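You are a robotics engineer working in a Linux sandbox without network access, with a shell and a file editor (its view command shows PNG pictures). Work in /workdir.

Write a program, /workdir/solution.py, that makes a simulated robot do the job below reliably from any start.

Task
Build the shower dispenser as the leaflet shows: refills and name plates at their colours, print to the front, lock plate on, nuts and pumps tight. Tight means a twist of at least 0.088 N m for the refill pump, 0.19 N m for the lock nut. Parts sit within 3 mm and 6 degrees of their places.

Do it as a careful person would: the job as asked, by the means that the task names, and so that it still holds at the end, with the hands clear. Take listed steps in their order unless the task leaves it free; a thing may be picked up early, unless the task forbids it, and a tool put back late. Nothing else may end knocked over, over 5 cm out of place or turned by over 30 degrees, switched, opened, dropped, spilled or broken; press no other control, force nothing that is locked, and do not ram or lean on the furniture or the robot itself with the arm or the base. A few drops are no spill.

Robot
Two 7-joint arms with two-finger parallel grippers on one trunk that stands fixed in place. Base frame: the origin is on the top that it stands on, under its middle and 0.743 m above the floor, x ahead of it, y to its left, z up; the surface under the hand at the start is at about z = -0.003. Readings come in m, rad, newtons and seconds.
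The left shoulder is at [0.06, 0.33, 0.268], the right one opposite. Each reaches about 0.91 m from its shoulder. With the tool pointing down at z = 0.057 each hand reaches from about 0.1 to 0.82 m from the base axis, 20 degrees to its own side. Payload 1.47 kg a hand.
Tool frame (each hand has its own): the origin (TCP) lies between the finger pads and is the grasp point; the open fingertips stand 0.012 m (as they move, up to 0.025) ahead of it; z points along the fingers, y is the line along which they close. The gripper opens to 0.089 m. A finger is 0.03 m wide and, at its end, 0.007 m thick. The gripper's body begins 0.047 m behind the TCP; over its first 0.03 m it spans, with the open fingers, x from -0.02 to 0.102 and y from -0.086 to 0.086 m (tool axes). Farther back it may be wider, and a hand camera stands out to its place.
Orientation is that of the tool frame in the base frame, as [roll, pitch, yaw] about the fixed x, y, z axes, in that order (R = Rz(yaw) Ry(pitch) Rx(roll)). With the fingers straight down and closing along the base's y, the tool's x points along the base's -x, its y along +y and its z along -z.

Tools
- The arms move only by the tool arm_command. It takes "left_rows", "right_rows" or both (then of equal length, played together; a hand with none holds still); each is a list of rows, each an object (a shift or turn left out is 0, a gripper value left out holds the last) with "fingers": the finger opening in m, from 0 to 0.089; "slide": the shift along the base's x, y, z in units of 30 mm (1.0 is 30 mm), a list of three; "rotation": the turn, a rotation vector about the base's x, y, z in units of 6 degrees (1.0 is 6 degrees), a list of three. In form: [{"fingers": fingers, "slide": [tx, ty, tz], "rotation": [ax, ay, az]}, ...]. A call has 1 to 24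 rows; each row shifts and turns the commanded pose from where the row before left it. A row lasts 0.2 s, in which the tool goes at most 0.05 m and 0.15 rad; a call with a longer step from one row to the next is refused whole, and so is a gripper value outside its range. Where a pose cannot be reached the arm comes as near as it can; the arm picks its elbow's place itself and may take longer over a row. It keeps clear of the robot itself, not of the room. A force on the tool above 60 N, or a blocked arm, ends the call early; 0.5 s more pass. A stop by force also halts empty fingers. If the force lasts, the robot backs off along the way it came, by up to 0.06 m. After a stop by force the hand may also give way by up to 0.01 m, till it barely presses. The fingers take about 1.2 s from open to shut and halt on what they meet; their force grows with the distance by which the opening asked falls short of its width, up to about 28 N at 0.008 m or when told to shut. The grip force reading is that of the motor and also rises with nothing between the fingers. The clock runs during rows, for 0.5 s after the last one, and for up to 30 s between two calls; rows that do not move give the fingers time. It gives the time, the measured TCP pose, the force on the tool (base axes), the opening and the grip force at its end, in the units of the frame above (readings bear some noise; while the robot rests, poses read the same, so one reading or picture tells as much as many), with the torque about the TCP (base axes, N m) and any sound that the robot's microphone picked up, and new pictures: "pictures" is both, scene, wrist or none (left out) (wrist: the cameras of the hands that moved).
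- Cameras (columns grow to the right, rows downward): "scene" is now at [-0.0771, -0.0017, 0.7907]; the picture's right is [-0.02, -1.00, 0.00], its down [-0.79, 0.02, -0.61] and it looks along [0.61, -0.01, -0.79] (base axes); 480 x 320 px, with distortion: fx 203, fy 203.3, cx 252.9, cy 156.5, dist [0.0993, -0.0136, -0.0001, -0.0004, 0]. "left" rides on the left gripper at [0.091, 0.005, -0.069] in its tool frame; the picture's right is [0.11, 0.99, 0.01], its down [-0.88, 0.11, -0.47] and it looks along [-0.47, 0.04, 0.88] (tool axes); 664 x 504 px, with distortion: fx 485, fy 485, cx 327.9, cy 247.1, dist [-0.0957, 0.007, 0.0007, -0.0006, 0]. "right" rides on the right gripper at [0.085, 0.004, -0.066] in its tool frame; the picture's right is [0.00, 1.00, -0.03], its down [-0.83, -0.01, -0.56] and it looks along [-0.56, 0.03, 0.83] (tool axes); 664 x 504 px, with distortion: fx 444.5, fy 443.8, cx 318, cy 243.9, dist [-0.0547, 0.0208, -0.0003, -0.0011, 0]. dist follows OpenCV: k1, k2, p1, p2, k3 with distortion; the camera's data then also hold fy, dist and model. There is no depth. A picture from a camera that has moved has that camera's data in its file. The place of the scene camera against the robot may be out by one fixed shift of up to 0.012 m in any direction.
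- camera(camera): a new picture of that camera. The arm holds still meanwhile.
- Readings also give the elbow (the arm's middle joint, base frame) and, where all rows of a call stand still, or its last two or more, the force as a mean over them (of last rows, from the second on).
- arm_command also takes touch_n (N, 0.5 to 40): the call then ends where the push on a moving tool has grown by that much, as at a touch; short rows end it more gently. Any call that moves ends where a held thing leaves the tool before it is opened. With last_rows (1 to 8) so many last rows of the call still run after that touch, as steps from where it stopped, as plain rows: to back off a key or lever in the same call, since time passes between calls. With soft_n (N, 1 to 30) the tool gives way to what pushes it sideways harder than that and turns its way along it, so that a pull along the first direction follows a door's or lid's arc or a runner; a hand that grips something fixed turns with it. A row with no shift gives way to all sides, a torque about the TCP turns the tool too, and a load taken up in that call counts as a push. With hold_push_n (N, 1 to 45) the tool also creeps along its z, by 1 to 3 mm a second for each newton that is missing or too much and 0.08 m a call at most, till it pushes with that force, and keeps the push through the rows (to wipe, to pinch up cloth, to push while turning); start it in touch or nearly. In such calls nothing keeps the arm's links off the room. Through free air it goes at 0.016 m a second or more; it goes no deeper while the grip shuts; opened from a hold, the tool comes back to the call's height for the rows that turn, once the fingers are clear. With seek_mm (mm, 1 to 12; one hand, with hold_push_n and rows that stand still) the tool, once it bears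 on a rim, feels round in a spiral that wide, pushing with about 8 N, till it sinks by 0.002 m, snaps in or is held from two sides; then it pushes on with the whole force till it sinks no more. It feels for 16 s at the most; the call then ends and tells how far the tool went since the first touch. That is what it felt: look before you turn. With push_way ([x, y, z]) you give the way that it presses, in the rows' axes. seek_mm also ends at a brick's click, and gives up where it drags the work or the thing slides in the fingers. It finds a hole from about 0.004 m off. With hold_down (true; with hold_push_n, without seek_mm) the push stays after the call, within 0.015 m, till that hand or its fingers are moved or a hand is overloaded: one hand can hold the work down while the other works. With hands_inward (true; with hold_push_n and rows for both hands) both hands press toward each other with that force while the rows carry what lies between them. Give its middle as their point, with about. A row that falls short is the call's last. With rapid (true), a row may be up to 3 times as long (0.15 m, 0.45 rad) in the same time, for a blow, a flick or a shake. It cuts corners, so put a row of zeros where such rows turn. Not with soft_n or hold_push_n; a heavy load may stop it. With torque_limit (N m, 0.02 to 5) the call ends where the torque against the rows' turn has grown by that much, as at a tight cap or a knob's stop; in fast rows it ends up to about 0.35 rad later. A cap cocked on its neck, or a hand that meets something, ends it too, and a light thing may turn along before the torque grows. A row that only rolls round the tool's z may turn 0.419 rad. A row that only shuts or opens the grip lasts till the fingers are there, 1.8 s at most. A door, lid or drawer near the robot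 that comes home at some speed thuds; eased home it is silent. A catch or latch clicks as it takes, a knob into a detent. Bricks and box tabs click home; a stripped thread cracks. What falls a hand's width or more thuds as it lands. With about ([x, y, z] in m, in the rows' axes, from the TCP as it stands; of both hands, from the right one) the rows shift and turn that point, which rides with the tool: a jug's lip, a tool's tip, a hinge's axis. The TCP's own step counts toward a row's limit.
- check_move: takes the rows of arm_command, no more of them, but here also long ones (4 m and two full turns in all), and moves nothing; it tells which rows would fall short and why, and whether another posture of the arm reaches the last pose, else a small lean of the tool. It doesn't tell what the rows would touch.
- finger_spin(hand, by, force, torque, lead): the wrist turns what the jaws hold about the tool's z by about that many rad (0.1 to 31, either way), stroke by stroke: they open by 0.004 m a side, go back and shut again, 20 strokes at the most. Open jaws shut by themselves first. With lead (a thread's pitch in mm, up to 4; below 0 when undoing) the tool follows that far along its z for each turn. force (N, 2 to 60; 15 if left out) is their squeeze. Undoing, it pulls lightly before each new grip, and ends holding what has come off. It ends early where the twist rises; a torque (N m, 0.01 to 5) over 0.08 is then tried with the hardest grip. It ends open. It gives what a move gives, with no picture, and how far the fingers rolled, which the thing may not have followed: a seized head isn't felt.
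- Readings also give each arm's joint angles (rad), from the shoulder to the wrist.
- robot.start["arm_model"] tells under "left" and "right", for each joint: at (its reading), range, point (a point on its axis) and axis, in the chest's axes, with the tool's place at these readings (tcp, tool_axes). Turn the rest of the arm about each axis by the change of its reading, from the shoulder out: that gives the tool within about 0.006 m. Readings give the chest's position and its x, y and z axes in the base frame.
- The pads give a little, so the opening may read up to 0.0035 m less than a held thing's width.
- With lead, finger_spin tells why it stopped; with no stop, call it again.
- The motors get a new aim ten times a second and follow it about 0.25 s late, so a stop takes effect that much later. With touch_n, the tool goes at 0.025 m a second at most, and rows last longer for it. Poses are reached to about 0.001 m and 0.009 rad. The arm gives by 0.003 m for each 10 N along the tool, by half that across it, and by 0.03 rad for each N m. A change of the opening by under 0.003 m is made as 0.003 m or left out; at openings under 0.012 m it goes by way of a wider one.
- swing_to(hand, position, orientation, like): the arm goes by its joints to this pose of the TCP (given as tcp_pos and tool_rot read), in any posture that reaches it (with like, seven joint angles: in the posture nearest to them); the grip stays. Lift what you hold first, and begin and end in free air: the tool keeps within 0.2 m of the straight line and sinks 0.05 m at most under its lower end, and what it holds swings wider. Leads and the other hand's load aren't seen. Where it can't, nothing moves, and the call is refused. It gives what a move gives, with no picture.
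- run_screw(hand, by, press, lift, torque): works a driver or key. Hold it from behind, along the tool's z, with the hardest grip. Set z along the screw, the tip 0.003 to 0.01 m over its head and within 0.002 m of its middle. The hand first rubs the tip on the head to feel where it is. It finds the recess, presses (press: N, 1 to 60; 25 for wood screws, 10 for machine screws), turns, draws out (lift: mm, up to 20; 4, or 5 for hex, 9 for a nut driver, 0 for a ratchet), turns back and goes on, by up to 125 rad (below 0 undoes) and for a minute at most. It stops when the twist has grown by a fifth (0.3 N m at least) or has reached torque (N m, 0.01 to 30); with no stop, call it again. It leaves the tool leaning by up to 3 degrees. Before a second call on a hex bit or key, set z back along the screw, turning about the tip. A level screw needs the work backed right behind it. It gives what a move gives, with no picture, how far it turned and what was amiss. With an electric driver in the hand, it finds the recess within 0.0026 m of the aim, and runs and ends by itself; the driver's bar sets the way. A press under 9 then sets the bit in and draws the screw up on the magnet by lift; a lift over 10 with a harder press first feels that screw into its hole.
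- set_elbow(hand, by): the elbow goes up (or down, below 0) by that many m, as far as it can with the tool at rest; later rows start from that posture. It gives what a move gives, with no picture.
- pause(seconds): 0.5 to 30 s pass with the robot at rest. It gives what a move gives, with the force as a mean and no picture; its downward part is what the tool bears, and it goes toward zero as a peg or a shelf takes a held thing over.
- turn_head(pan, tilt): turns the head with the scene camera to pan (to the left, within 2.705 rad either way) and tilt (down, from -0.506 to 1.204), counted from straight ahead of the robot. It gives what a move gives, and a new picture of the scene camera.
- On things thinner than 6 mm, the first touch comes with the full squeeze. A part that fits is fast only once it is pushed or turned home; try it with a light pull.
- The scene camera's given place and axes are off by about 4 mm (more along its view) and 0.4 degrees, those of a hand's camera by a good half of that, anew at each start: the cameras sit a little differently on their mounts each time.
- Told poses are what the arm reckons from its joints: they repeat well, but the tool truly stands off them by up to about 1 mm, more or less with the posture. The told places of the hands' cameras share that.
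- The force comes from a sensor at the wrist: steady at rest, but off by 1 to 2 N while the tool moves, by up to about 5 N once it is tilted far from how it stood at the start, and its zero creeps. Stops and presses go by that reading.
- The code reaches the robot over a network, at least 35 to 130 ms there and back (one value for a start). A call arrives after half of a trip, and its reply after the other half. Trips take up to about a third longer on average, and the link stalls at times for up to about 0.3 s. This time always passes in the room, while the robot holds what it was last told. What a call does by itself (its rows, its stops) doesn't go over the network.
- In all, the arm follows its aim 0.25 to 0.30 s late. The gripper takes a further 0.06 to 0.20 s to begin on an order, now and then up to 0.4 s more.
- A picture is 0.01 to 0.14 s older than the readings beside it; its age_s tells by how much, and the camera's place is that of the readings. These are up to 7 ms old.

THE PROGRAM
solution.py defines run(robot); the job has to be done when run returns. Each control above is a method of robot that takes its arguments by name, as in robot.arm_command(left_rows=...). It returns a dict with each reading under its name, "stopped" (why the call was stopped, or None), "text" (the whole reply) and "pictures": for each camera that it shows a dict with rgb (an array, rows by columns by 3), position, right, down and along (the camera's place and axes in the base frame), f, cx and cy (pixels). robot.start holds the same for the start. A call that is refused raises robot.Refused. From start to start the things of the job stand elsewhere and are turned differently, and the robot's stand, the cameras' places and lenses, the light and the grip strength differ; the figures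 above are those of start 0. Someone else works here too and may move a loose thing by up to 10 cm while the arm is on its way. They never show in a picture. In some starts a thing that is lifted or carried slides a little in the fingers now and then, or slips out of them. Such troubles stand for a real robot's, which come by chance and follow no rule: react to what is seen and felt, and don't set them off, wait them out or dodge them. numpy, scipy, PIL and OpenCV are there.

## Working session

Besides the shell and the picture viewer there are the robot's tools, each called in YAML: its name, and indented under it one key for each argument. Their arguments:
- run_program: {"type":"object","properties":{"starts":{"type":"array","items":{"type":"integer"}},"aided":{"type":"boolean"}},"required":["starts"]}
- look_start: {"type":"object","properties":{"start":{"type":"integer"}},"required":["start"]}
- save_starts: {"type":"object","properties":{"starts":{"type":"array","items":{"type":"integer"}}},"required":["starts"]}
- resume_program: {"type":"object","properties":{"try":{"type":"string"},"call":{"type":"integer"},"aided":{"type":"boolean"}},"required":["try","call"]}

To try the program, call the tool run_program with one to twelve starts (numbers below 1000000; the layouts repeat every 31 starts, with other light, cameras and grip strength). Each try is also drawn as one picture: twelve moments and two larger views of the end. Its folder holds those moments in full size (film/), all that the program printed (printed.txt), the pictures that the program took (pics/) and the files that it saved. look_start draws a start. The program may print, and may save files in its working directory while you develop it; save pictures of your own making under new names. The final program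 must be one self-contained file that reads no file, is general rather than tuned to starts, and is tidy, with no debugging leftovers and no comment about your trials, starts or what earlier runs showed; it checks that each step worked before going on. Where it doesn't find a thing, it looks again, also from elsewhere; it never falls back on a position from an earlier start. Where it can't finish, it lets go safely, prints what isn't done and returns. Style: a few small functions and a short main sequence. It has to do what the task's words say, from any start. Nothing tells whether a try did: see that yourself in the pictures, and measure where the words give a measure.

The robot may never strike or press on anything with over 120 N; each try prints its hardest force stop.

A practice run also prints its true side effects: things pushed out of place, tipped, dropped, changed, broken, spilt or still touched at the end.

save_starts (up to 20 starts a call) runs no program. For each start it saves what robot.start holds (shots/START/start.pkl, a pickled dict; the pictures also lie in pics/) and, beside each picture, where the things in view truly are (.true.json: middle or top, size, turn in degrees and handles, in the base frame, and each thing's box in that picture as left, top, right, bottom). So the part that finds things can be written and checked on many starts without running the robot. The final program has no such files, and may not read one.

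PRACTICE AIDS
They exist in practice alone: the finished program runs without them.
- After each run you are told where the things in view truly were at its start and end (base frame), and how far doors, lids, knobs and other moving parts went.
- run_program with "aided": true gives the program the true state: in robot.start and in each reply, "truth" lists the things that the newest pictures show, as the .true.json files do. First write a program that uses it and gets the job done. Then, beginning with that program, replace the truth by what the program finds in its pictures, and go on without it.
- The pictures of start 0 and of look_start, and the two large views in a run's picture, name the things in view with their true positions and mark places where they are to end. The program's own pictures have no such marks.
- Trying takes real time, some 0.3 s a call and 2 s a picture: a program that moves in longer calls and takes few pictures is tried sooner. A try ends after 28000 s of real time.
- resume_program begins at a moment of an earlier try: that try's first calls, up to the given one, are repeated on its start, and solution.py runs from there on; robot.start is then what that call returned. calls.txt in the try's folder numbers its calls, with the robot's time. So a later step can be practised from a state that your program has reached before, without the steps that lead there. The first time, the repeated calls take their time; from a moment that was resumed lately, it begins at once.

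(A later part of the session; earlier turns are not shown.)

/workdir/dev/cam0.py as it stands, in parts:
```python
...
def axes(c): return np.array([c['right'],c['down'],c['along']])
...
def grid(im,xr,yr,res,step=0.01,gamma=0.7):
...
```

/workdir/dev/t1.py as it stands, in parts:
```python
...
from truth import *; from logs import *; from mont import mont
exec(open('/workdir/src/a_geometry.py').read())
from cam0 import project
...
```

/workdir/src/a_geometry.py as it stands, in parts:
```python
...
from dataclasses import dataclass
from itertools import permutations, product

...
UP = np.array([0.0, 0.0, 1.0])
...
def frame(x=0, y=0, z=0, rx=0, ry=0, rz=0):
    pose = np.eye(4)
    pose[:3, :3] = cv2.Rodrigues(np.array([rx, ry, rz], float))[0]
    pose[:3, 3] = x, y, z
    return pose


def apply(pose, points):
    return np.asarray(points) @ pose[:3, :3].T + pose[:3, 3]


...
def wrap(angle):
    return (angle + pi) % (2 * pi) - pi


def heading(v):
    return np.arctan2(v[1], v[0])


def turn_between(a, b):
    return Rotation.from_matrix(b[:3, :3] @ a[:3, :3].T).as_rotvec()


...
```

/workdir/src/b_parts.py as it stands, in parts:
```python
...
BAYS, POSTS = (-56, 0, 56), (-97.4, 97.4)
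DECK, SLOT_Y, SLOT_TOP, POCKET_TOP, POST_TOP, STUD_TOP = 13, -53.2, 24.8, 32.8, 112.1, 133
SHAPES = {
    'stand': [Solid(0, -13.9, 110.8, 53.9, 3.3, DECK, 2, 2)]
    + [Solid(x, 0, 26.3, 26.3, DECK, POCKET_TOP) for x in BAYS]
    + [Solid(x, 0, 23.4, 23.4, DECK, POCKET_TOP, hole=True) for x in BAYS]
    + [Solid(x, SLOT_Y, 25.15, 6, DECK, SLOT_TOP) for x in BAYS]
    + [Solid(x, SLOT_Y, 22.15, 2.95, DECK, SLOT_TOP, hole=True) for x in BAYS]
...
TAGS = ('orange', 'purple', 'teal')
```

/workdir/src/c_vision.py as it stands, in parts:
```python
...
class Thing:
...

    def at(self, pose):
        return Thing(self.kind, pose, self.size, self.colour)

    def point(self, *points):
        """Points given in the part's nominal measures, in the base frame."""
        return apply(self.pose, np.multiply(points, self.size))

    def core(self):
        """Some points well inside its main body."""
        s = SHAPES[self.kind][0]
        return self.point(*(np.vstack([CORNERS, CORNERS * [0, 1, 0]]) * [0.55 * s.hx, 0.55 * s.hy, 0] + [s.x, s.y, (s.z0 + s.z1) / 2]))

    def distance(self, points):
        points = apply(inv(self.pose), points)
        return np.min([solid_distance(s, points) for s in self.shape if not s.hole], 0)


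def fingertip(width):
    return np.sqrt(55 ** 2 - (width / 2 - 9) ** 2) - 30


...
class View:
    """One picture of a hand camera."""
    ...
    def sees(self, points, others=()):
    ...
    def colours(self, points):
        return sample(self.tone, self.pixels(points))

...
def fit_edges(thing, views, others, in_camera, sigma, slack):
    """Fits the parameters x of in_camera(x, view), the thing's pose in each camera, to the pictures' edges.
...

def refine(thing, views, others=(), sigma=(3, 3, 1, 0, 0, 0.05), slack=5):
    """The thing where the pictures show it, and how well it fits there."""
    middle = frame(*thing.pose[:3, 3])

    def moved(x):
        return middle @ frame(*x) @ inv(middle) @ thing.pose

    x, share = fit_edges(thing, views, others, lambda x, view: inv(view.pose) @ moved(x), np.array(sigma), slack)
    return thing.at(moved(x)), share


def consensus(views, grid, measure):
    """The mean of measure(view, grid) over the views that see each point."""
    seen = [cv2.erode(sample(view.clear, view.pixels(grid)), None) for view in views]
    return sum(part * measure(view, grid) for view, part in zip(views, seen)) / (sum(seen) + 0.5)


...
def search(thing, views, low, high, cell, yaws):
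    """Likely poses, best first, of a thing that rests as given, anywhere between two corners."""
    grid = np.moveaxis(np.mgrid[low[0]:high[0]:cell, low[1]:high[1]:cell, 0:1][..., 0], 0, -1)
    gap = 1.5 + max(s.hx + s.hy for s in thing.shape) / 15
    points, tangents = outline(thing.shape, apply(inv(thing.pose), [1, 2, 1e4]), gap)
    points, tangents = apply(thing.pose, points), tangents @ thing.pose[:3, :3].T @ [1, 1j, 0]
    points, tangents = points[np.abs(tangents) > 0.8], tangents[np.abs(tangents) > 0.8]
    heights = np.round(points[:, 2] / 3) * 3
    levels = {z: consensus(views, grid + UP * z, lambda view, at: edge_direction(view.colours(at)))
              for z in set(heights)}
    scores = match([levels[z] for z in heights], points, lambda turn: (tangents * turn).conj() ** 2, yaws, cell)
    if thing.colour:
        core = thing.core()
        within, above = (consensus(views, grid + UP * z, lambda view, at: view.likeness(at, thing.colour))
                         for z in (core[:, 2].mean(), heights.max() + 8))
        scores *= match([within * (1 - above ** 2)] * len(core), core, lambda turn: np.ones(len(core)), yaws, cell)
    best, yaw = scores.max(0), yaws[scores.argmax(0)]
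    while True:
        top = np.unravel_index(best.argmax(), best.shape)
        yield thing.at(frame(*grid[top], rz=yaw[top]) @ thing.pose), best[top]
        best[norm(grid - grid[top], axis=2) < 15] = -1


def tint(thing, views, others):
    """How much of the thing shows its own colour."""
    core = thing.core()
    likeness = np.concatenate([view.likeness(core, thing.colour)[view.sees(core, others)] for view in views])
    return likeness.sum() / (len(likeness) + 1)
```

```bash
cd /workdir/src && python3 - <<'E'
import re
s=open('a_geometry.py').read()
s=s.replace("from itertools import permutations, product","from itertools import islice, permutations, product")
s=s.replace('''def turn_between(a, b):''','''def turns(count):
    return np.arange(count) * 2 * pi / count


def turn_between(a, b):''')
open('a_geometry.py','w').write(s)

s=open('b_parts.py').read()
s+='''# The heights of the lines of print on a part's front.
PRINT = {'refill': (31, 42.3, 58.5, 84.6), 'name plate': (20.6,)}
# How often a shape repeats in a full turn.
SYMMETRY = {'refill': 4, 'name plate': 2, 'lock plate': 2, 'nut': 16, 'holder': 16}
# The ways a part may rest, against the table; the usual one first.
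RESTS = {
    'refill': [frame(z=3)],
    'lock plate': [frame(z=14.5), frame(z=2)],
    'pump': [frame(z=54)],
    'name plate': [frame(z=3)],
    'nut': [frame(z=3)],
}
# How a part is held: the tool's yaws against it, the height of the held point, how far the
# fingertips pass it, and the width there. Then how deep the part enters its seat, and how
# far it has to go straight up to be free.
Hold = namedtuple('Hold', 'yaws height depth width entry rise')
HOLDS = {
    'refill': Hold(turns(4), 82, 12, 44.7, 20, 125),
    'name plate': Hold(turns(2) - pi / 2, 26, 7, 42.8, 12, 125),
    'lock plate': Hold(turns(2), 2.5, 4, 39, 21, 35),
    'nut': Hold(turns(16), 7, 3, 26, 9, 30),
    'pump': Hold(np.add.outer(turns(2) - pi / 2, [0, -0.25, 0.25]).ravel(), 34.5, 7.5, 21.2, 3.2, 70),
}
# How far a part travels down its thread, the turn that takes, and the twist (N m) to end with.
Thread = namedtuple('Thread', 'travel turn twist')
THREADS = {'nut': Thread(7, 12 * pi, 0.28), 'pump': Thread(6.7, 4.19 * pi, 0.16)}
'''
s=s.replace("DECK, SLOT_Y, SLOT_TOP, POCKET_TOP, POST_TOP, STUD_TOP = 13, -53.2, 24.8, 32.8, 112.1, 133\n","DECK, SLOT_Y, SLOT_TOP, POCKET_TOP, POST_TOP, STUD_TOP = 13, -53.2, 24.8, 32.8, 112.1, 133\nNUT_SEAT, PUMP_SEAT = POST_TOP + 5, 107.3\n")
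open('b_parts.py','w').write(s)

s=open('c_vision.py').read()
s=s.replace('''    def distance(self, points):
''','''    def corners(self):
        return self.point(*[p for s in SHAPES[self.kind]
                            for p in product((s.x - s.hx, s.x + s.hx), (s.y - s.hy, s.y + s.hy), (s.z0, s.z1))])

    def distance(self, points):
''')
s=s.replace('''    def at(self, pose):''','''    def __str__(self):
        return f'{self.colour or ""} {self.kind}'.strip()

    def at(self, pose):''')
s=s.replace('''def fingertip(width):''','''# ---------------------------------------------------------------- seeing

def fingertip(width):''')
a=s.index('def refine(');b=s.index('def consensus(')
s=s[:a]+'''def refine(thing, views, others=(), sigma=(3, 3, 1, 0, 0, 0.05), slack=5, pivot=None):
    """The thing where the pictures show it, and how well it fits there. It is moved in the pivot's axes."""
    pivot = frame(*thing.place) if pivot is None else pivot

    def moved(x):
        return pivot @ frame(*x) @ inv(pivot) @ thing.pose

    x, share = fit_edges(thing, views, others, lambda x, view: inv(view.pose) @ moved(x), np.array(sigma), slack)
    seen = thing.at(moved(x))
    return seen, share * min(1, 2 * tint(seen, views, others)) if thing.colour else share


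def confirm(thing, views, others=(), **leeway):
    seen, fit = refine(thing, views, others, **leeway)
    if fit < GOOD_FIT:
        raise Setback(f'the {thing} is not where it was expected')
    return seen


'''+s[b:]
s=s.replace("        yield thing.at(frame(*grid[top], rz=yaw[top]) @ thing.pose), best[top]","        yield thing.at(frame(*grid[top], rz=yaw[top]) @ thing.pose)")
s+='''

def lettering(thing, view, others):
    """By how much the lines of print on the thing's front are lighter than the gaps between them."""
    front = -SHAPES[thing.kind][0].hy
    rows = [thing.point(*product(range(-13, 14), [front], np.add(PRINT[thing.kind], up))) for up in (-5, 0, 5)]
    seen = np.all([view.sees(row, others + [thing]) for row in rows], 0)
    below, line, above = (np.log(view.colours(row) + 10).mean(1) for row in rows)
    return np.mean(seen * np.clip(line - np.maximum(below, above), 0, 0.2))


def read_tags(stand, views):
    """The colour of each bay."""
    def likeness(x, colour):
        tag = stand.point(*product(range(x - 15, x + 16, 5), [SLOT_Y - 6.4], (17.5, 19, 20.5)))
        return max(np.mean(view.likeness(tag, colour) * view.sees(tag, [stand])) for view in views)

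    score, order = max((sum(map(likeness, BAYS, order)), order) for order in permutations(TAGS))
    if score < 1.2:
        raise Setback('the colour tags of the stand cannot be read')
    return dict(zip(BAYS, order))
'''
s=s.replace('''# ---------------------------------------------------------------- seeing
''','''# ---------------------------------------------------------------- seeing

GOOD_FIT = 0.45


class Setback(Exception):
    """A step did not go as planned."""

''')
open('c_vision.py','w').write(s)
E
cat > d_arms.py <<'E'


# ---------------------------------------------------------------- the arms

WIDE_OPEN, WRIST_RANGE, STRETCH = 89, 2.6, (190, 641)


def down(yaw, pitch=0):
    """The tool pointing down, with its camera on the side yaw and its body leaning that way by pitch."""
    return frame(rz=yaw) @ frame(ry=pitch) @ frame(rx=pi)


def hand_points(width):
    """Points all over the hand, in the tool frame: fingers, links, body, camera, wrist."""
    w, t = width / 2, fingertip(width)
    boxes = [(-15, 15, w, w + 7, t - 45, t), (-8, 8, w, w + 13, t - 45, t - 14),
             (-8, 8, w, w + 24, t - 60, t - 36), (-8, 8, w, w + 53, t - 75, t - 50),
             (-24, 24, 0, 53, -100, -47), (-56, 0, 0, 16, -120, -83),
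             (70, 112, 0, 22, -120, -62), (-45, 45, 0, 53, -260, -120)]
    half = np.vstack([np.mgrid[a:b:5j, c:d:4j, e:f:3j].reshape(3, -1).T for a, b, c, d, e, f in boxes])
    return np.vstack([half, half * [1, -1, 1]])


class Arm:
    def __init__(self, robot, name, side):
        self.robot, self.name, self.side = robot, name, side
        self.shoulder = np.array([60, 330 * side, 268])
        self.home = frame(330, 500 * side, 340) @ down(0)
        self.mount_error, self.grey = np.eye(4), np.ones(3)
        self.load = None  # what it holds, in the tool frame
        self.read(robot.start)

    def read(self, reply):
        place, angles, width, torque = (reply[f'{self.name}_{key}'] for key in ('tcp_pos', 'tool_rot', 'width', 'ft_torque'))
        self.pose = frame(*np.multiply(place, 1000), *Rotation.from_euler('xyz', angles).as_rotvec())
        self.width, self.twist = 1000 * width, torque[2]

    def call(self, control, **arguments):
        try:
            reply = getattr(self.robot, control)(**arguments)
        except self.robot.Refused as refusal:
            raise Setback(refusal) from None
        self.read(reply)
        return reply['stopped']

    def rows(self, rows, **options):
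        for first in range(0, len(rows), 24):
            if stopped := self.call('arm_command', **{f'{self.name}_rows': rows[first:first + 24]}, **options):
                return stopped

    def push(self, *poses, **options):
        """Goes through the poses in straight lines. Tells what stopped it, if anything did."""
        rows = []
        for a, b in zip((self.pose,) + poses, poses):
            shift, turn = (b - a)[:3, 3] / 30, np.degrees(turn_between(a, b)) / 6
            count = int(max(norm(shift), norm(turn)) + 0.98)
            rows += [{'slide': list(shift / count), 'rotation': list(turn / count)} for _ in range(count)]
        return self.rows(rows, **options)

    def move(self, *poses, **options):
        if (stopped := self.push(*poses, **options)) or norm((self.pose - poses[-1])[:3, 3]) > 6:
            raise Setback(stopped or f'the {self.name} arm fell short')

    def roll(self, angle, rate, **options):
        count = int(np.ceil(abs(angle) / rate))
        return self.rows([{'rotation': [0, 0, np.degrees(angle / count) / 6]} for _ in range(count)], **options)

    def grip(self, width):
        if abs(width - self.width) > 1:
            self.rows([{'fingers': width / 1000}])

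    def swing(self, pose):
        posture = [-self.side * self.bearing(pose), 0.2, 0, 1.8, 0, 1, self.side * np.clip(self.wrist(pose), -3, 3)]
        angles = Rotation.from_matrix(pose[:3, :3]).as_euler('xyz')
        if stopped := self.call('swing_to', hand=self.name, position=list(pose[:3, 3] / 1000),
                                orientation=list(angles), like=posture):
            raise Setback(stopped)

    def picture(self):
        self.call('pause', seconds=0.5)
        return View(self.robot.camera(camera=self.name)['pictures'][self.name], self)

    def bearing(self, pose):
        return heading(apply(pose, -247 * UP) - self.shoulder)

    def wrist(self, pose):
        """The angle of the last joint, counter-clockwise from above."""
        return wrap(heading(pose[:, 1]) + pi / 2 - self.bearing(pose))

    def stretch(self, pose):
        """The distance from the shoulder to the wrist."""
        x, y, z = apply(inv(pose), self.shoulder)
        return np.hypot(z + 247, np.hypot(x, y) - 76)

    def within_reach(self, pose):
        for _ in range(6):
            excess = self.stretch(pose) - np.clip(self.stretch(pose), *STRETCH)
            pose = frame(*apply(frame(rz=self.bearing(pose)), [-excess, 0, 0])) @ pose
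        return pose
E
cat > e_bench.py <<'E'


# ---------------------------------------------------------------- the bench

FREE_AIR, OVERVIEW = 195, 340
AREA = (230, -560), (780, 560)


class Bench:
    """What is known to be on the table, and the arms' ways above it."""

    def __init__(self, robot):
        self.right, self.left = self.arms = Arm(robot, 'right', -1), Arm(robot, 'left', 1)
        self.stand = self.leaflet = None
        self.wanted, self.loose, self.mounted, self.overview = [], [], [], []

    def others(self, *but):
        return [thing for thing in [self.stand, self.leaflet] + self.loose + self.mounted if thing and thing not in but]

    def clearance(self, points, part):
        gaps = [20]
        for thing in self.others(part):
            corners = thing.corners()
            near = ((points > corners.min(0) - 20) & (points < corners.max(0) + 20)).all(1)
            gaps.append(thing.distance(points[near]).min(initial=20))
        return min(gaps)

    def safe_height(self, pose, load):
        """From this height on, the tool and its load can turn and travel freely."""
        hanging = pose[2, 3] - apply(pose, load.corners())[:, 2].min() if load else 0
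        height = FREE_AIR + max(hanging, 25)
        while self.leaflet and self.leaflet.distance([*pose[:2, 3], height + 50]) < 135:
            height += 5
        return height

    def way_up(self, arm, pose, load):
        climb = max(0, self.safe_height(pose, load) - pose[2, 3])
        return [arm.within_reach(frame(z=z) @ pose) for z in np.linspace(0, climb, int(np.ceil(climb / 30)) + 1)]

    def fly(self, arm, goal):
        """Takes the tool to the goal, or as near above it as is safe."""
        height = max(self.safe_height(pose, arm.load) for pose in (arm.pose, goal))
        start, end = (arm.within_reach(frame(z=max(0, height - pose[2, 3])) @ pose) for pose in (arm.pose, goal))
        arm.move(*self.way_up(arm, arm.pose, arm.load)[1:], start)
        arm.swing(end)
        arm.move(self.way_up(arm, goal, arm.load)[-1])

    def park(self, arm):
        if norm((arm.pose - arm.home)[:2, 3]) > 30:
            self.fly(arm, arm.home)

    def travel(self, arm, goal):
        self.park(self.left if arm is self.right else self.right)
        self.fly(arm, goal)

    def descend(self, arm, goal):
        arm.move(*self.way_up(arm, goal, arm.load)[::-1], touch_n=5)

    def look(self, arm, point, yaw, pitch=0, height=FREE_AIR):
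        """A picture of the point from the side yaw."""
        self.travel(arm, frame(*point[:2], height, rz=yaw) @ frame(x=130 + 300 * pitch) @ down(0, pitch))
        arm.grip(WIDE_OPEN)
        return arm.picture()

    def look_over(self, arm, y):
        return [self.look(arm, (480, y), yaw, height=OVERVIEW) for yaw in (pi / 2, 0, -pi / 2)]

    def move_stand(self, pose):
        shift = pose @ inv(self.stand.pose)
        for thing in [self.stand] + self.mounted:
            thing.pose = shift @ thing.pose


def find_stand(bench, views):
    known = bench.stand or Thing('stand', frame(z=-4))
    guesses = islice(search(known.at(frame(z=known.place[2])), views, (250, -330), (780, 330), 3, turns(90)), 4)
    guesses = [guess.at(guess.pose @ flip) for guess in guesses for flip in (frame(), frame(y=-28, rz=pi))]
    fits = [refine(guess, views, [part.at(guess.pose @ inv(known.pose) @ part.pose) for part in bench.mounted], slack=8)
            for guess in guesses]
    return max(fits, key=lambda fit: fit[1])[0]


def calibrate(bench, arm, views):
    """Measures the stand from several sides, and with it the mount and the colour cast of the arm's camera."""
    stand, front = bench.stand, heading(-bench.stand.pose[:, 1])
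    for yaw, pitch in ((0, 0.35), (0.8, -0.35), (pi / 2, 0), (pi, 0.35), (pi + 0.8, -0.35), (-pi / 2, 0)):
        views = views + [bench.look(arm, stand.place, front + yaw, pitch)]

    def in_camera(x, view):
        return inv(view.pose @ frame(*x[5:])) @ stand.pose @ frame(*x[:3], rz=x[3]) @ np.diag([1 + x[4]] * 3 + [1])

    for _ in range(3):
        x, fit = fit_edges(stand, views, (), in_camera, np.array([5, 5, 5, 0.05, 0.03, 3, 3, 5] + [0.005] * 3), 10)
        stand = Thing('stand', stand.pose @ frame(*x[:3], rz=x[3]), stand.size * (1 + x[4]))
        arm.mount_error = arm.mount_error @ frame(*x[5:])
    if fit < 0.65:
        arm.mount_error = np.eye(4)
        raise Setback('the pictures of the stand do not agree')
    deck = stand.point(*product((-100, -95, 95, 100), [-40], [DECK]))
    greys = np.vstack([view.colours(deck)[view.sees(deck)] for view in views])
    arm.grey = np.median(greys / greys.mean(1, keepdims=True), 0)
    bench.stand = stand
    return views


def get_bearings(bench):
    """Finds the stand and the leaflet, and tells the colour of each bay."""
    for arm in bench.left, bench.right:
        views = bench.look_over(arm, 0)
        bench.stand = find_stand(bench, views)
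        if not bench.leaflet:
            views += [bench.look(arm, (330, 0), yaw, height=OVERVIEW) for yaw in (-0.6, 0.6)]
            leaflet = Thing('leaflet', frame(z=bench.stand.place[2], rx=np.radians(65)))
            bench.leaflet = next(search(leaflet, views, (50, -350), (450, 350), 4, np.arange(0.8, 2.4, 0.03)))
        views = calibrate(bench, arm, views)
    return read_tags(bench.stand, views)


def detect(bench, part):
    """Adds the part to the loose things, if the overview shows it."""
    for rest in RESTS[part.kind]:
        resting = part.at(frame(z=bench.stand.place[2] + rest[2, 3] * (part.size - 1)) @ rest)
        period = 2 * pi / (SYMMETRY.get(part.kind, 1) if rest[2, 2] > 0.9 else 1)
        yaws = np.arange(0, period, 5 / norm(resting.corners()[:, :2], axis=1).max())
        fits = [refine(guess, bench.overview, bench.others(), sigma=(3, 3, 2, 0, 0, 0.05))
                for guess in islice(search(resting, bench.overview, *AREA, 2, yaws), 6)
                if bench.clearance(guess.core(), None) > 0]
        found, fit = max(fits, key=lambda fit: fit[1], default=(None, 0))
        if fit > GOOD_FIT:
            bench.loose.append(found)
            return


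def survey(bench):
    """Looks over the whole table for the stand and the parts that are still to be fitted."""
    bench.overview = bench.look_over(bench.right, -240) + bench.look_over(bench.left, 240)
    bench.loose = []
    stand, fit = refine(bench.stand, bench.overview, bench.others(bench.stand))
    if fit < 0.55:
        bench.overview += bench.look_over(bench.left, 0)
        stand = find_stand(bench, bench.overview)
    bench.move_stand(stand.pose)
    for part in sorted(bench.wanted, key=lambda part: list(RESTS).index(part.kind)):
        detect(bench, part)
E
cat > f_handling.py <<'E'


# ---------------------------------------------------------------- choosing a grasp

# A seat is a pose against its mate; a grasp is the tool's pose against the part.
Plan = namedtuple('Plan', 'arm part grasp mate seat')


def jaw_room(bench, arm, part, pose, grasp):
    """How much room the hand has round the part at that pose, and with which opening."""
    hold, tool = HOLDS[part.kind], pose @ grasp
    if not STRETCH[0] < arm.stretch(frame(z=hold.rise) @ tool) < STRETCH[1]:
        return -np.inf, 0
    way, width = bench.way_up(arm, tool, part.at(inv(grasp))), hold.width * part.size
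    options = [(-np.inf, 0)]
    for play in (12, 5, 2.2):
        if play > max(options)[0]:
            hand = hand_points(width + 2 * play)
            gap = bench.clearance(np.vstack([apply(step, hand) for step in way]), part)
            options.append((min(play, gap), width + 2 * play))
    return max(options)


def ease(bench, arm, part, pose, grasp):
    """How well the arm can hold the part at that pose."""
    room, tool = jaw_room(bench, arm, part, pose, grasp)[0], pose @ grasp
    strain = 15 * max(0, abs(arm.wrist(tool)) - WRIST_RANGE) + 10 * norm(tool[:2, 2]) + (arm.stretch(tool) / 450) ** 4
    return room - strain if room > 1.5 else -np.inf


def grasps(part):
    hold = HOLDS[part.kind]
    reach = frame(z=hold.depth - fingertip(hold.width * part.size))
    return [frame(z=hold.height * part.size) @ down(yaw, pitch) @ reach
            for yaw in hold.yaws for pitch in ((0, 0.07, -0.07) if part.kind == 'name plate' else (0,))]


def choose(bench, parts, mate, seats):
    """The easiest way to take one of the parts to one of the seats, if there is any."""
    known = {}

    def cached(arm, part, pose, grasp):
        key = arm, *np.round(pose @ grasp, 2).flat
        if key not in known:
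            known[key] = ease(bench, arm, part, pose, grasp)
        return known[key]

    def score(plan):
        blind = 8 * (plan.part.kind == 'name plate' and plan.grasp[1, 0] > 0)
        return sum(cached(plan.arm, plan.part, pose, plan.grasp) for pose in (plan.part.pose, mate.pose @ plan.seat)) - blind

    best = max((Plan(arm, part, grasp, mate, seat)
                for part in parts for arm, grasp, seat in product(bench.arms, grasps(part), seats)), key=score)
    return best if score(best) > -np.inf else None


# ---------------------------------------------------------------- handling

def inspect(bench, part):
    """Measures a loose part from opposite sides, and goes on round it until its print is seen."""
    arm = bench.left if part.place[1] > 0 else bench.right
    views, others = [], bench.others(part)
    first = heading(part.pose[:, 1]) + (pi / 4 if part.kind == 'refill' else 0)
    for turn in (0, pi / 2, pi / 4, -pi / 4):
        views += [bench.look(arm, part.core().mean(0), first + turn + side) for side in (0, pi)]
        part.pose = confirm(part, views, others, sigma=(3, 3, 2, 0, 0, 0.1)).pose
        if part.kind not in PRINT:
            return
        for yaw in turns(SYMMETRY[part.kind]):
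            turned = part.at(part.pose @ frame(rz=yaw))
            if max(lettering(turned, view, others) for view in views) > 0.05:
                part.pose = turned.pose
                return
    raise Setback(f'no print is seen on the {part}')


def pick(bench, plan):
    arm, part, grasp = plan[:3]
    opening = jaw_room(bench, arm, part, part.pose, grasp)[1]
    above = frame(z=part.corners()[:, 2].max() + 35 - (part.pose @ grasp)[2, 3])
    bench.travel(arm, part.pose @ grasp)
    arm.grip(opening)
    bench.descend(arm, above @ part.pose @ grasp)
    part.pose = confirm(part, [arm.picture()], bench.others(part), sigma=(3, 3, 0.3, 0, 0, 0.03 * (part.kind != 'nut'))).pose
    arm.move(above @ part.pose @ grasp, part.pose @ grasp, touch_n=4)
    arm.grip(0)
    if abs(arm.width - HOLDS[part.kind].width * part.size) > 2.5:
        arm.grip(opening)
        raise Setback(f'the jaws did not close on the {part}')
    x, _, z = apply(inv(arm.pose), (part.pose @ grasp)[:3, 3])
    arm.load = part.at(frame(x, 0, z) @ inv(grasp))
    bench.loose.remove(part)


def sight(bench, arm, mate):
    """Sees how the load sits in the fingers, and where the thing is that it goes onto."""
    view = arm.picture()
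    if arm.width < 0.7 * HOLDS[arm.load.kind].width:
        raise Setback(f'the {arm.load} has left the fingers')
    load = confirm(arm.load.at(arm.pose @ arm.load.pose), [view], sigma=(3, 0.5, 1, 0.005, 0.03, 0.005),
                   slack=8, pivot=arm.pose @ frame(z=15))
    arm.load.pose = inv(arm.pose) @ load.pose
    if mate.kind != 'table':
        bench.move_stand(confirm(bench.stand, [view], bench.others(bench.stand) + [load], sigma=(2, 2, 0, 0, 0, 0.01)).pose)
    if mate.kind == 'refill':
        mate.pose = refine(mate, [view], bench.others(mate) + [load], sigma=(1, 1, 0, 0, 0, 0), slack=2)[0].pose


def put(bench, arm, mate, seat):
    """Lowers the load into its seat and lets go of it."""
    def tool(height):
        return frame(z=height) @ mate.pose @ seat @ inv(arm.load.pose)

    def is_in():
        return (arm.pose - tool(0))[2, 3] < min(4, entry / 2 + 0.5)

    entry = HOLDS[arm.load.kind].entry * arm.load.size
    bench.travel(arm, tool(0))
    sight(bench, arm, mate)
    bench.descend(arm, tool(entry + 7))
    sight(bench, arm, mate)
    arm.move(tool(entry + 3), touch_n=4)
    arm.push(tool(entry + 1.5), tool(-2), touch_n=4)
    if not is_in():
        arm.rows([{}] * 2, hold_push_n=5, seek_mm=3)
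    if not is_in():
        raise Setback(f'the {arm.load} does not go into its seat')
    opening = jaw_room(bench, arm, arm.load, mate.pose @ seat, inv(arm.load.pose))[1]
    arm.grip(max(opening, arm.width + 4))
    arm.load = None


def check_seat(bench, arm, part):
    """Makes sure that the part is where its pose says."""
    views = [arm.picture()]
    for turn in (0.6, -0.6, None):
        seen, fit = refine(part, views, bench.others(part), sigma=(2, 2, 2, 0, 0, 0.05))
        if fit > GOOD_FIT and norm(seen.place - part.place) < 3:
            return
        if turn:
            views.append(bench.look(arm, part.place, heading(-bench.stand.pose[:, 1]) + turn, height=260))
    raise Setback(f'the {part} is not in its place')


def stroke_start(arm, part):
    """The tool on a threaded part, with the wrist wound up as far as it goes."""
    return max((part.pose @ grasp for grasp in grasps(part)), key=lambda tool: (arm.wrist(tool) - WRIST_RANGE) % (2 * pi))


def screw(bench, arm, part):
    """Turns a part that has caught on its thread, stroke by stroke, until it is tight."""
    thread, width = THREADS[part.kind], HOLDS[part.kind].width * part.size
    opening = 48 * part.size if part.kind == 'pump' else width + 4.5
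    snug = False
    for _ in range(20):
        arm.grip(opening)
        start = stroke_start(arm, part)
        arm.roll(arm.wrist(start) - arm.wrist(arm.pose), 0.4)
        arm.move(start, touch_n=5)
        slack, held = arm.twist, inv(arm.pose) @ part.pose
        arm.grip(0 if snug else width - 2)
        if not snug:
            snug = arm.roll(-WRIST_RANGE - arm.wrist(arm.pose), 0.2, torque_limit=0.07)
        while snug and arm.wrist(arm.pose) > -WRIST_RANGE - 0.2 and arm.twist - slack < thread.twist:
            arm.rows([{'rotation': [0, 0, -0.25], 'fingers': 0}])
        part.pose = frame(*part.place, rz=heading((arm.pose @ held)[:, 0]))
        if arm.twist - slack >= thread.twist:
            arm.grip(opening)
            return
    raise Setback(f'the {part} does not get tight')


def persist(tries, action, *arguments):
    for left in reversed(range(tries)):
        try:
            return action(*arguments)
        except Setback as setback:
            if not left:
                raise
            print(f'Once more: {setback}')


def install(bench, kind, colour, mate, seat):
    """Fits one part, and returns it."""
    part = next(part for part in bench.wanted if (part.kind, part.colour) == (kind, colour))
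    seat = frame(*np.multiply(seat, part.size))
    thread = THREADS.get(kind, Thread(0, 0, 0))
    seats = [seat @ frame(z=thread.travel * part.size, rz=thread.turn + yaw)
             for yaw in turns(1 if kind in PRINT else SYMMETRY.get(kind, 1))]
    alike = [thing for thing in bench.loose if (thing.kind, thing.colour) == (kind, colour)]
    if not alike:
        raise Setback(f'the {part} is not to be seen')
    if len(alike) > 1:
        alike = [choose(bench, alike, mate, seats).part]
    inspect(bench, alike[0])
    plan = choose(bench, alike, mate, seats)
    if not plan:
        raise Setback(f'no hand can take the {part} to its seat')
    pick(bench, plan)
    persist(3, put, bench, plan.arm, mate, plan.seat)
    part.pose = mate.pose @ frame(z=-thread.travel * part.size) @ plan.seat
    if thread.turn:
        screw(bench, plan.arm, part)
    check_seat(bench, plan.arm, part)
    bench.wanted.remove(part)
    bench.mounted.append(part)
    return part


def build(bench):
    tags = persist(3, get_bearings, bench)
    parts = [*product(('refill', 'name plate'), TAGS), ('lock plate', None)] + [('nut', 'brass')] * 2 + [('pump', None)] * 3
    bench.wanted = [Thing(kind, frame(), bench.stand.size, colour) for kind, colour in parts]
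    survey(bench)
    refills = [install(bench, 'refill', tags[x], bench.stand, (x, 0, DECK)) for x in BAYS]
    for x in sorted(BAYS, key=abs):
        install(bench, 'name plate', tags[x], bench.stand, (x, SLOT_Y, DECK))
    install(bench, 'lock plate', None, bench.stand, (0, 0, POST_TOP))
    for x in POSTS:
        install(bench, 'nut', 'brass', bench.stand, (x, 0, NUT_SEAT))
    for refill in refills:
        install(bench, 'pump', None, refill, (0, 0, PUMP_SEAT))


def run(robot):
    bench = Bench(robot)
    try:
        build(bench)
        print('The dispenser is built.')
    except Setback as setback:
        print(f'Stopped because {setback}. Not fitted: {", ".join(map(str, bench.wanted)) or "everything"}.')
    for arm in bench.arms:
        bench.park(arm)
E
cd ../dev && cat > tail.py <<'E'


# ---- development only
import pickle as _pk, sys as _sys, time as _time, traceback as _tb, base64 as _b64
np.set_printoptions(precision=1, suppress=True, linewidth=200)
_L = open('log.txt', 'w'); _S = dict(n=0, clock=0, fits=[], views=[])
def _who(k=2):
    names = []; f = _sys._getframe(k)
    while f and len(names) < 3:
        if f.f_code.co_name not in ('rows', 'push', 'confirm', '<listcomp>', 'g', 'persist'): names.append(f.f_code.co_name)
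        f = f.f_back
    return '<'.join(names)
def _log(*a): print(_S['n'], '%.0f' % _S['clock'], *a, file=_L, flush=True)
_print = print
def print(*a, **k):
    if 'file' not in k: _log('##', *a); a = (_S['n'],) + tuple(str(x)[:170] for x in a)
    _print(*a, **k)
def _ang(P): return np.degrees([heading(P[:, 0]), np.arccos(min(1, abs(P[2, 2])))])
class _Spy:
    def __init__(s, r): s.r = r; s.Refused = r.Refused; s.start = r.start
    def __getattr__(s, name):
        def g(**k):
            _S['n'] += 1
            try: r = getattr(s.r, name)(**k)
            except s.Refused as e: _log('REFUSED', name, k, e); raise
            if 'clock' in r: _S['clock'] = r['clock']
            h = k.get('hand') or ('left' if 'left_rows' in k else 'right' if 'right_rows' in k else None)
            if h: _log(' ', _who(3), h[0], np.multiply(r[h + '_tcp_pos'], 1000), 'y%.1f' % np.degrees(r[h + '_tool_rot'][2]), 'F', r[h + '_force'], 'T', r[h + '_ft_torque'][2], 'w%.1f' % (r[h + '_width'] * 1000), np.array(r[h + '_joint angles']) if name == 'swing_to' else '', (r['stopped'] or '')[:130])
            extra = [x for x in r['text'].split('\n') if x and not x.startswith(('left', 'right', 'chest', 'head', 'clock', 'stopped', 'pic', 'truth'))]
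            if extra and name != 'camera': _log('   TEXT', str(extra)[:300])
            if name == 'camera' and 'truth' in r: _S['truth'] = r['truth']
            return r
        return g
def _wrap(name, after):
    f = globals()[name]
    def g(*a, **k):
        t = _time.process_time(); r = f(*a, **k); _S['dt'] = _time.process_time() - t; after(r, *a, **k); return r
    globals()[name] = g
_T = lambda t: t and (t.kind, t.pose.copy(), t.size, t.colour)
_vinit = View.__init__
def _vi(s, picture, arm):
    _vinit(s, picture, arm); s.n = _S['n']
    _pk.dump((s.n, {k: v for k, v in picture.items() if k != 'rgb'}, cv2.imencode('.png', picture['rgb'])[1], arm.name, arm.pose, arm.width, _S.get('truth')), _V); _V.flush()
View.__init__ = _vi
_V = open('views.pkl', 'wb'); _F = open('fits.pkl', 'wb')
def _ref(r, thing, views, others=(), **k):
    _pk.dump((_S['n'], _who(3), _T(thing), [(v.n, v.arm.mount_error, v.arm.grey) for v in views], list(map(_T, others)), k, _T(r[0]), r[1]), _F); _F.flush()
    if r[1] > .35 or 'detect' not in _who(3): _log('FIT', _who(3), thing, '%.2f' % r[1], r[0].place, _ang(r[0].pose), 'd', r[0].place - thing.place, np.degrees(turn_between(thing.pose, r[0].pose)))
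_wrap('refine', _ref)
_wrap('fit_edges', lambda r, *a: len(r[0]) > 6 and _log('CALFIT %.2f' % r[1]))
_wrap('calibrate', lambda r, b, arm, v: _log('CAL', arm.name, b.stand.place, _ang(b.stand.pose), '%.4f' % b.stand.size, arm.mount_error[:3, 3], np.degrees(turn_between(frame(), arm.mount_error)), 'dt%.0f' % _S['dt']))
_wrap('choose', lambda p, *a: _log('PLAN', p and (p.arm.name, str(p.part), _ang(p.grasp), [(np.round(jaw_room(a[0], p.arm, p.part, P, p.grasp), 1), '%.1f' % p.arm.wrist(P @ p.grasp)) for P in (p.part.pose, p.mate.pose @ p.seat)]), 'dt%.1f' % _S['dt']))
_wrap('survey', lambda r, b: _log('SURVEY', [str(t) for t in b.loose], 'dt%.0f' % _S['dt']))
_wrap('install', lambda r, *a: _log('DONE', r))
_run = run
def run(robot):
    try: _run(_Spy(robot))
    except Exception: _print(_tb.format_exc()[-900:])
    print('clock', _S['clock'], 'cpu %.0f' % _time.process_time())
E
cat > ../build.sh <<'E'
#!/bin/sh
cd /workdir; cat src/*.py > solution.py; [ "$1" = final ] || cat dev/tail.py >> solution.py; python3 -m py_compile solution.py && wc -l solution.py; rm -rf __pycache__
E
chmod +x ../build.sh; ../build.sh
```

```text
984 solution.py
```

run_program:
  starts: [32,36,38]

```text
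start 32: the program ran to its end; ended at 510 s after 290 calls; force stops 0; side effects: triple plate0 is still touched; triple leaflet is still touched; picture: runs/020_start32/film.png
truly, at the start (base frame, m): dispenser stand middle [0.515, -0.001, 0.064], turned -89.0 degrees; shampoo refill middle [0.466, -0.318, 0.06], turned 17.0 degrees; shampoo plate middle [0.379, -0.206, 0.015], turned -105.0 degrees; conditioner refill middle [0.38, -0.311, 0.06], turned -144.0 degrees; conditioner plate middle [0.472, -0.225, 0.015], turned -81.0 degrees; body wash refill middle [0.552, -0.317, 0.06], turned 103.0 degrees; body wash plate middle [0.558, -0.205, 0.015], turned -104.0 degrees; lock plate middle [0.503, 0.334, 0.014], turned -7.0 degrees; lock nut middle [0.573, 0.276, 0.006], turned -1.0 degrees; lock nut middle [0.461, 0.246, 0.006], turned 134.0 degrees; refill pump middle [0.622, 0.237, 0.049], turned 107.0 degrees; refill pump middle [0.54, 0.211, 0.049], turned 76.0 degrees; refill pump middle [0.458, 0.185, 0.049], turned 107.0 degrees; bottle tray middle [0.486, -0.27, 0.002], turned 91.0 degrees; pump tray middle [0.518, 0.268, 0.03], turned 107.0 degrees; shower dispenser leaflet middle [0.179, 0.022, 0.127], turned 87.0 degrees
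truly, at the end (base frame, m): dispenser stand middle [0.515, -0.001, 0.064], turned -88.0 degrees; shampoo refill middle [0.528, 0.056, 0.07], turned -88.0 degrees; shampoo plate middle [0.33, -0.5, 0.313], turned 90.0 degrees; conditioner refill middle [0.53, -0.001, 0.07], turned -89.0 degrees; conditioner plate middle [0.475, -0.002, 0.025], turned -89.0 degrees; body wash refill middle [0.531, -0.058, 0.07], turned -89.0 degrees; body wash plate middle [0.558, -0.205, 0.015], turned -104.0 degrees; lock plate middle [0.503, 0.334, 0.014], turned -7.0 degrees; lock nut middle [0.573, 0.276, 0.006], turned -1.0 degrees; lock nut middle [0.461, 0.246, 0.006], turned 134.0 degrees; refill pump middle [0.622, 0.237, 0.049], turned 107.0 degrees; refill pump middle [0.54, 0.211, 0.049], turned 76.0 degrees; refill pump middle [0.458, 0.185, 0.049], turned 107.0 degrees; yellow t-shirt middle [0.315, -0.486, 0.027], its own corners (two of the hem, then the upper outer ends) [[0.312, -0.407, -0.004], [0.319, -0.479, -0.004], [0.215, -0.533, -0.004], [0.393, -0.433, -0.004]], the middle of its top edge [0.29, -0.569, 0.0], 20% lying open; bottle tray middle [0.486, -0.27, 0.002], turned 91.0 degrees
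265 Once more: the orange name plate does not go into its seat
276 Once more: the orange name plate does not go into its seat
287 Stopped because the orange name plate does not go into its seat. Not fitted: orange name plate, teal name plate, lock plate, brass nut, brass nut, pump, pump, pump.
290 clock 509.7 cpu 47

start 36: the program ran to its end; ended at 247 s after 156 calls; force stops 0; side effects: none; picture: runs/020_start36/film.png
truly, at the start (base frame, m): dispenser stand middle [0.488, -0.062, 0.058], turned -110.0 degrees; shampoo refill middle [0.376, -0.324, 0.055], turned 26.0 degrees; shampoo plate middle [0.448, -0.248, 0.013], turned 97.0 degrees; conditioner refill middle [0.47, -0.337, 0.055], turned 99.0 degrees; conditioner plate middle [0.54, -0.255, 0.013], turned -91.0 degrees; body wash refill middle [0.53, -0.329, 0.055], turned -170.0 degrees; body wash plate middle [0.39, -0.254, 0.013], turned 93.0 degrees; lock plate middle [0.485, 0.27, 0.012], turned -5.0 degrees; lock nut middle [0.506, 0.203, 0.005], turned 44.0 degrees; lock nut middle [0.447, 0.226, 0.005], turned -14.0 degrees; refill pump middle [0.574, 0.155, 0.044], turned 92.0 degrees; refill pump middle [0.494, 0.152, 0.044], turned 61.0 degrees; refill pump middle [0.412, 0.15, 0.044], turned 126.0 degrees; pump tray middle [0.488, 0.209, 0.027], turned 92.0 degrees; bottle tray middle [0.459, -0.301, 0.001], turned 89.0 degrees; shower dispenser leaflet middle [0.183, 0.014, 0.127], turned 89.0 degrees
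truly, at the end (base frame, m): dispenser stand middle [0.488, -0.062, 0.058], turned -110.0 degrees; shampoo refill middle [0.52, -0.016, 0.064], turned -110.0 degrees; shampoo plate middle [0.448, -0.248, 0.013], turned 97.0 degrees; conditioner refill middle [0.47, -0.337, 0.055], turned 99.0 degrees; conditioner plate middle [0.54, -0.255, 0.013], turned -91.0 degrees; body wash refill middle [0.53, -0.329, 0.055], turned -170.0 degrees; body wash plate middle [0.39, -0.254, 0.013], turned 93.0 degrees; lock plate middle [0.485, 0.27, 0.012], turned -5.0 degrees; lock nut middle [0.506, 0.203, 0.005], turned 44.0 degrees; lock nut middle [0.447, 0.226, 0.005], turned -14.0 degrees; refill pump middle [0.574, 0.155, 0.044], turned 92.0 degrees; refill pump middle [0.494, 0.152, 0.044], turned 61.0 degrees; refill pump middle [0.412, 0.15, 0.044], turned 126.0 degrees; yellow t-shirt middle [0.281, -0.519, 0.026], its own corners (two of the hem, then the upper outer ends) [[0.283, -0.439, -0.005], [0.285, -0.512, -0.005], [0.178, -0.559, -0.005], [0.362, -0.47, -0.005]], the middle of its top edge [0.251, -0.6, -0.001], 20% lying open; bottle tray middle [0.459, -0.301, 0.001], turned 89.0 degrees
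153 Stopped because no hand can take the purple refill to its seat. Not fitted: purple refill, teal refill, orange name plate, purple name plate, teal name plate, lock plate,
156 clock 247.3 cpu 39

start 38: the program ran to its end; ended at 576 s after 321 calls; force stops 0; side effects: triple plate2 is still touched; picture: runs/020_start38/film.png
truly, at the start (base frame, m): dispenser stand middle [0.538, 0.059, 0.07], turned 3.0 degrees; shampoo refill middle [0.596, -0.204, 0.066], turned 130.0 degrees; shampoo plate middle [0.59, -0.107, 0.02], turned 92.0 degrees; conditioner refill middle [0.428, -0.232, 0.066], turned -1.0 degrees; conditioner plate middle [0.49, -0.135, 0.02], turned 100.0 degrees; body wash refill middle [0.524, -0.245, 0.066], turned 42.0 degrees; body wash plate middle [0.44, -0.149, 0.02], turned -81.0 degrees; lock plate middle [0.563, 0.408, 0.019], turned 161.0 degrees; lock nut middle [0.614, 0.322, 0.012], turned 143.0 degrees; lock nut middle [0.509, 0.328, 0.012], turned 122.0 degrees; refill pump middle [0.635, 0.269, 0.055], turned 93.0 degrees; refill pump middle [0.548, 0.282, 0.055], turned 81.0 degrees; refill pump middle [0.462, 0.296, 0.055], turned 71.0 degrees; shower dispenser leaflet middle [0.213, 0.045, 0.132], turned 86.0 degrees; bottle tray middle [0.521, -0.186, 0.007], turned 97.0 degrees; pump tray middle [0.554, 0.344, 0.036], turned 81.0 degrees
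truly, at the end (base frame, m): dispenser stand middle [0.537, 0.059, 0.07], turned 3.0 degrees; shampoo refill middle [0.478, 0.071, 0.076], turned 3.0 degrees; shampoo plate middle [0.48, 0.015, 0.031], turned 3.0 degrees; conditioner refill middle [0.536, 0.074, 0.076], turned 4.0 degrees; conditioner plate middle [0.54, 0.019, 0.031], turned 3.0 degrees; body wash refill middle [0.595, 0.077, 0.076], turned 3.0 degrees; body wash plate middle [0.331, 0.5, 0.314], turned 91.0 degrees; lock plate middle [0.563, 0.408, 0.019], turned 161.0 degrees; refill pump middle [0.635, 0.269, 0.055], turned 93.0 degrees; refill pump middle [0.548, 0.282, 0.055], turned 81.0 degrees; refill pump middle [0.462, 0.296, 0.055], turned 71.0 degrees; yellow t-shirt middle [0.352, -0.437, 0.032], its own corners (two of the hem, then the upper outer ends) [[0.348, -0.358, 0.001], [0.356, -0.43, 0.001], [0.253, -0.485, 0.001], [0.429, -0.382, 0.001]], the middle of its top edge [0.329, -0.52, 0.005], 20% lying open; pump tray middle [0.554, 0.344, 0.036], turned 81.0 degrees
296 Once more: the teal name plate does not go into its seat
307 Once more: the teal name plate does not go into its seat
318 Stopped because the teal name plate does not go into its seat. Not fitted: teal name plate, lock plate, brass nut, brass nut, pump, pump, pump.
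321 clock 575.8 cpu 47
```

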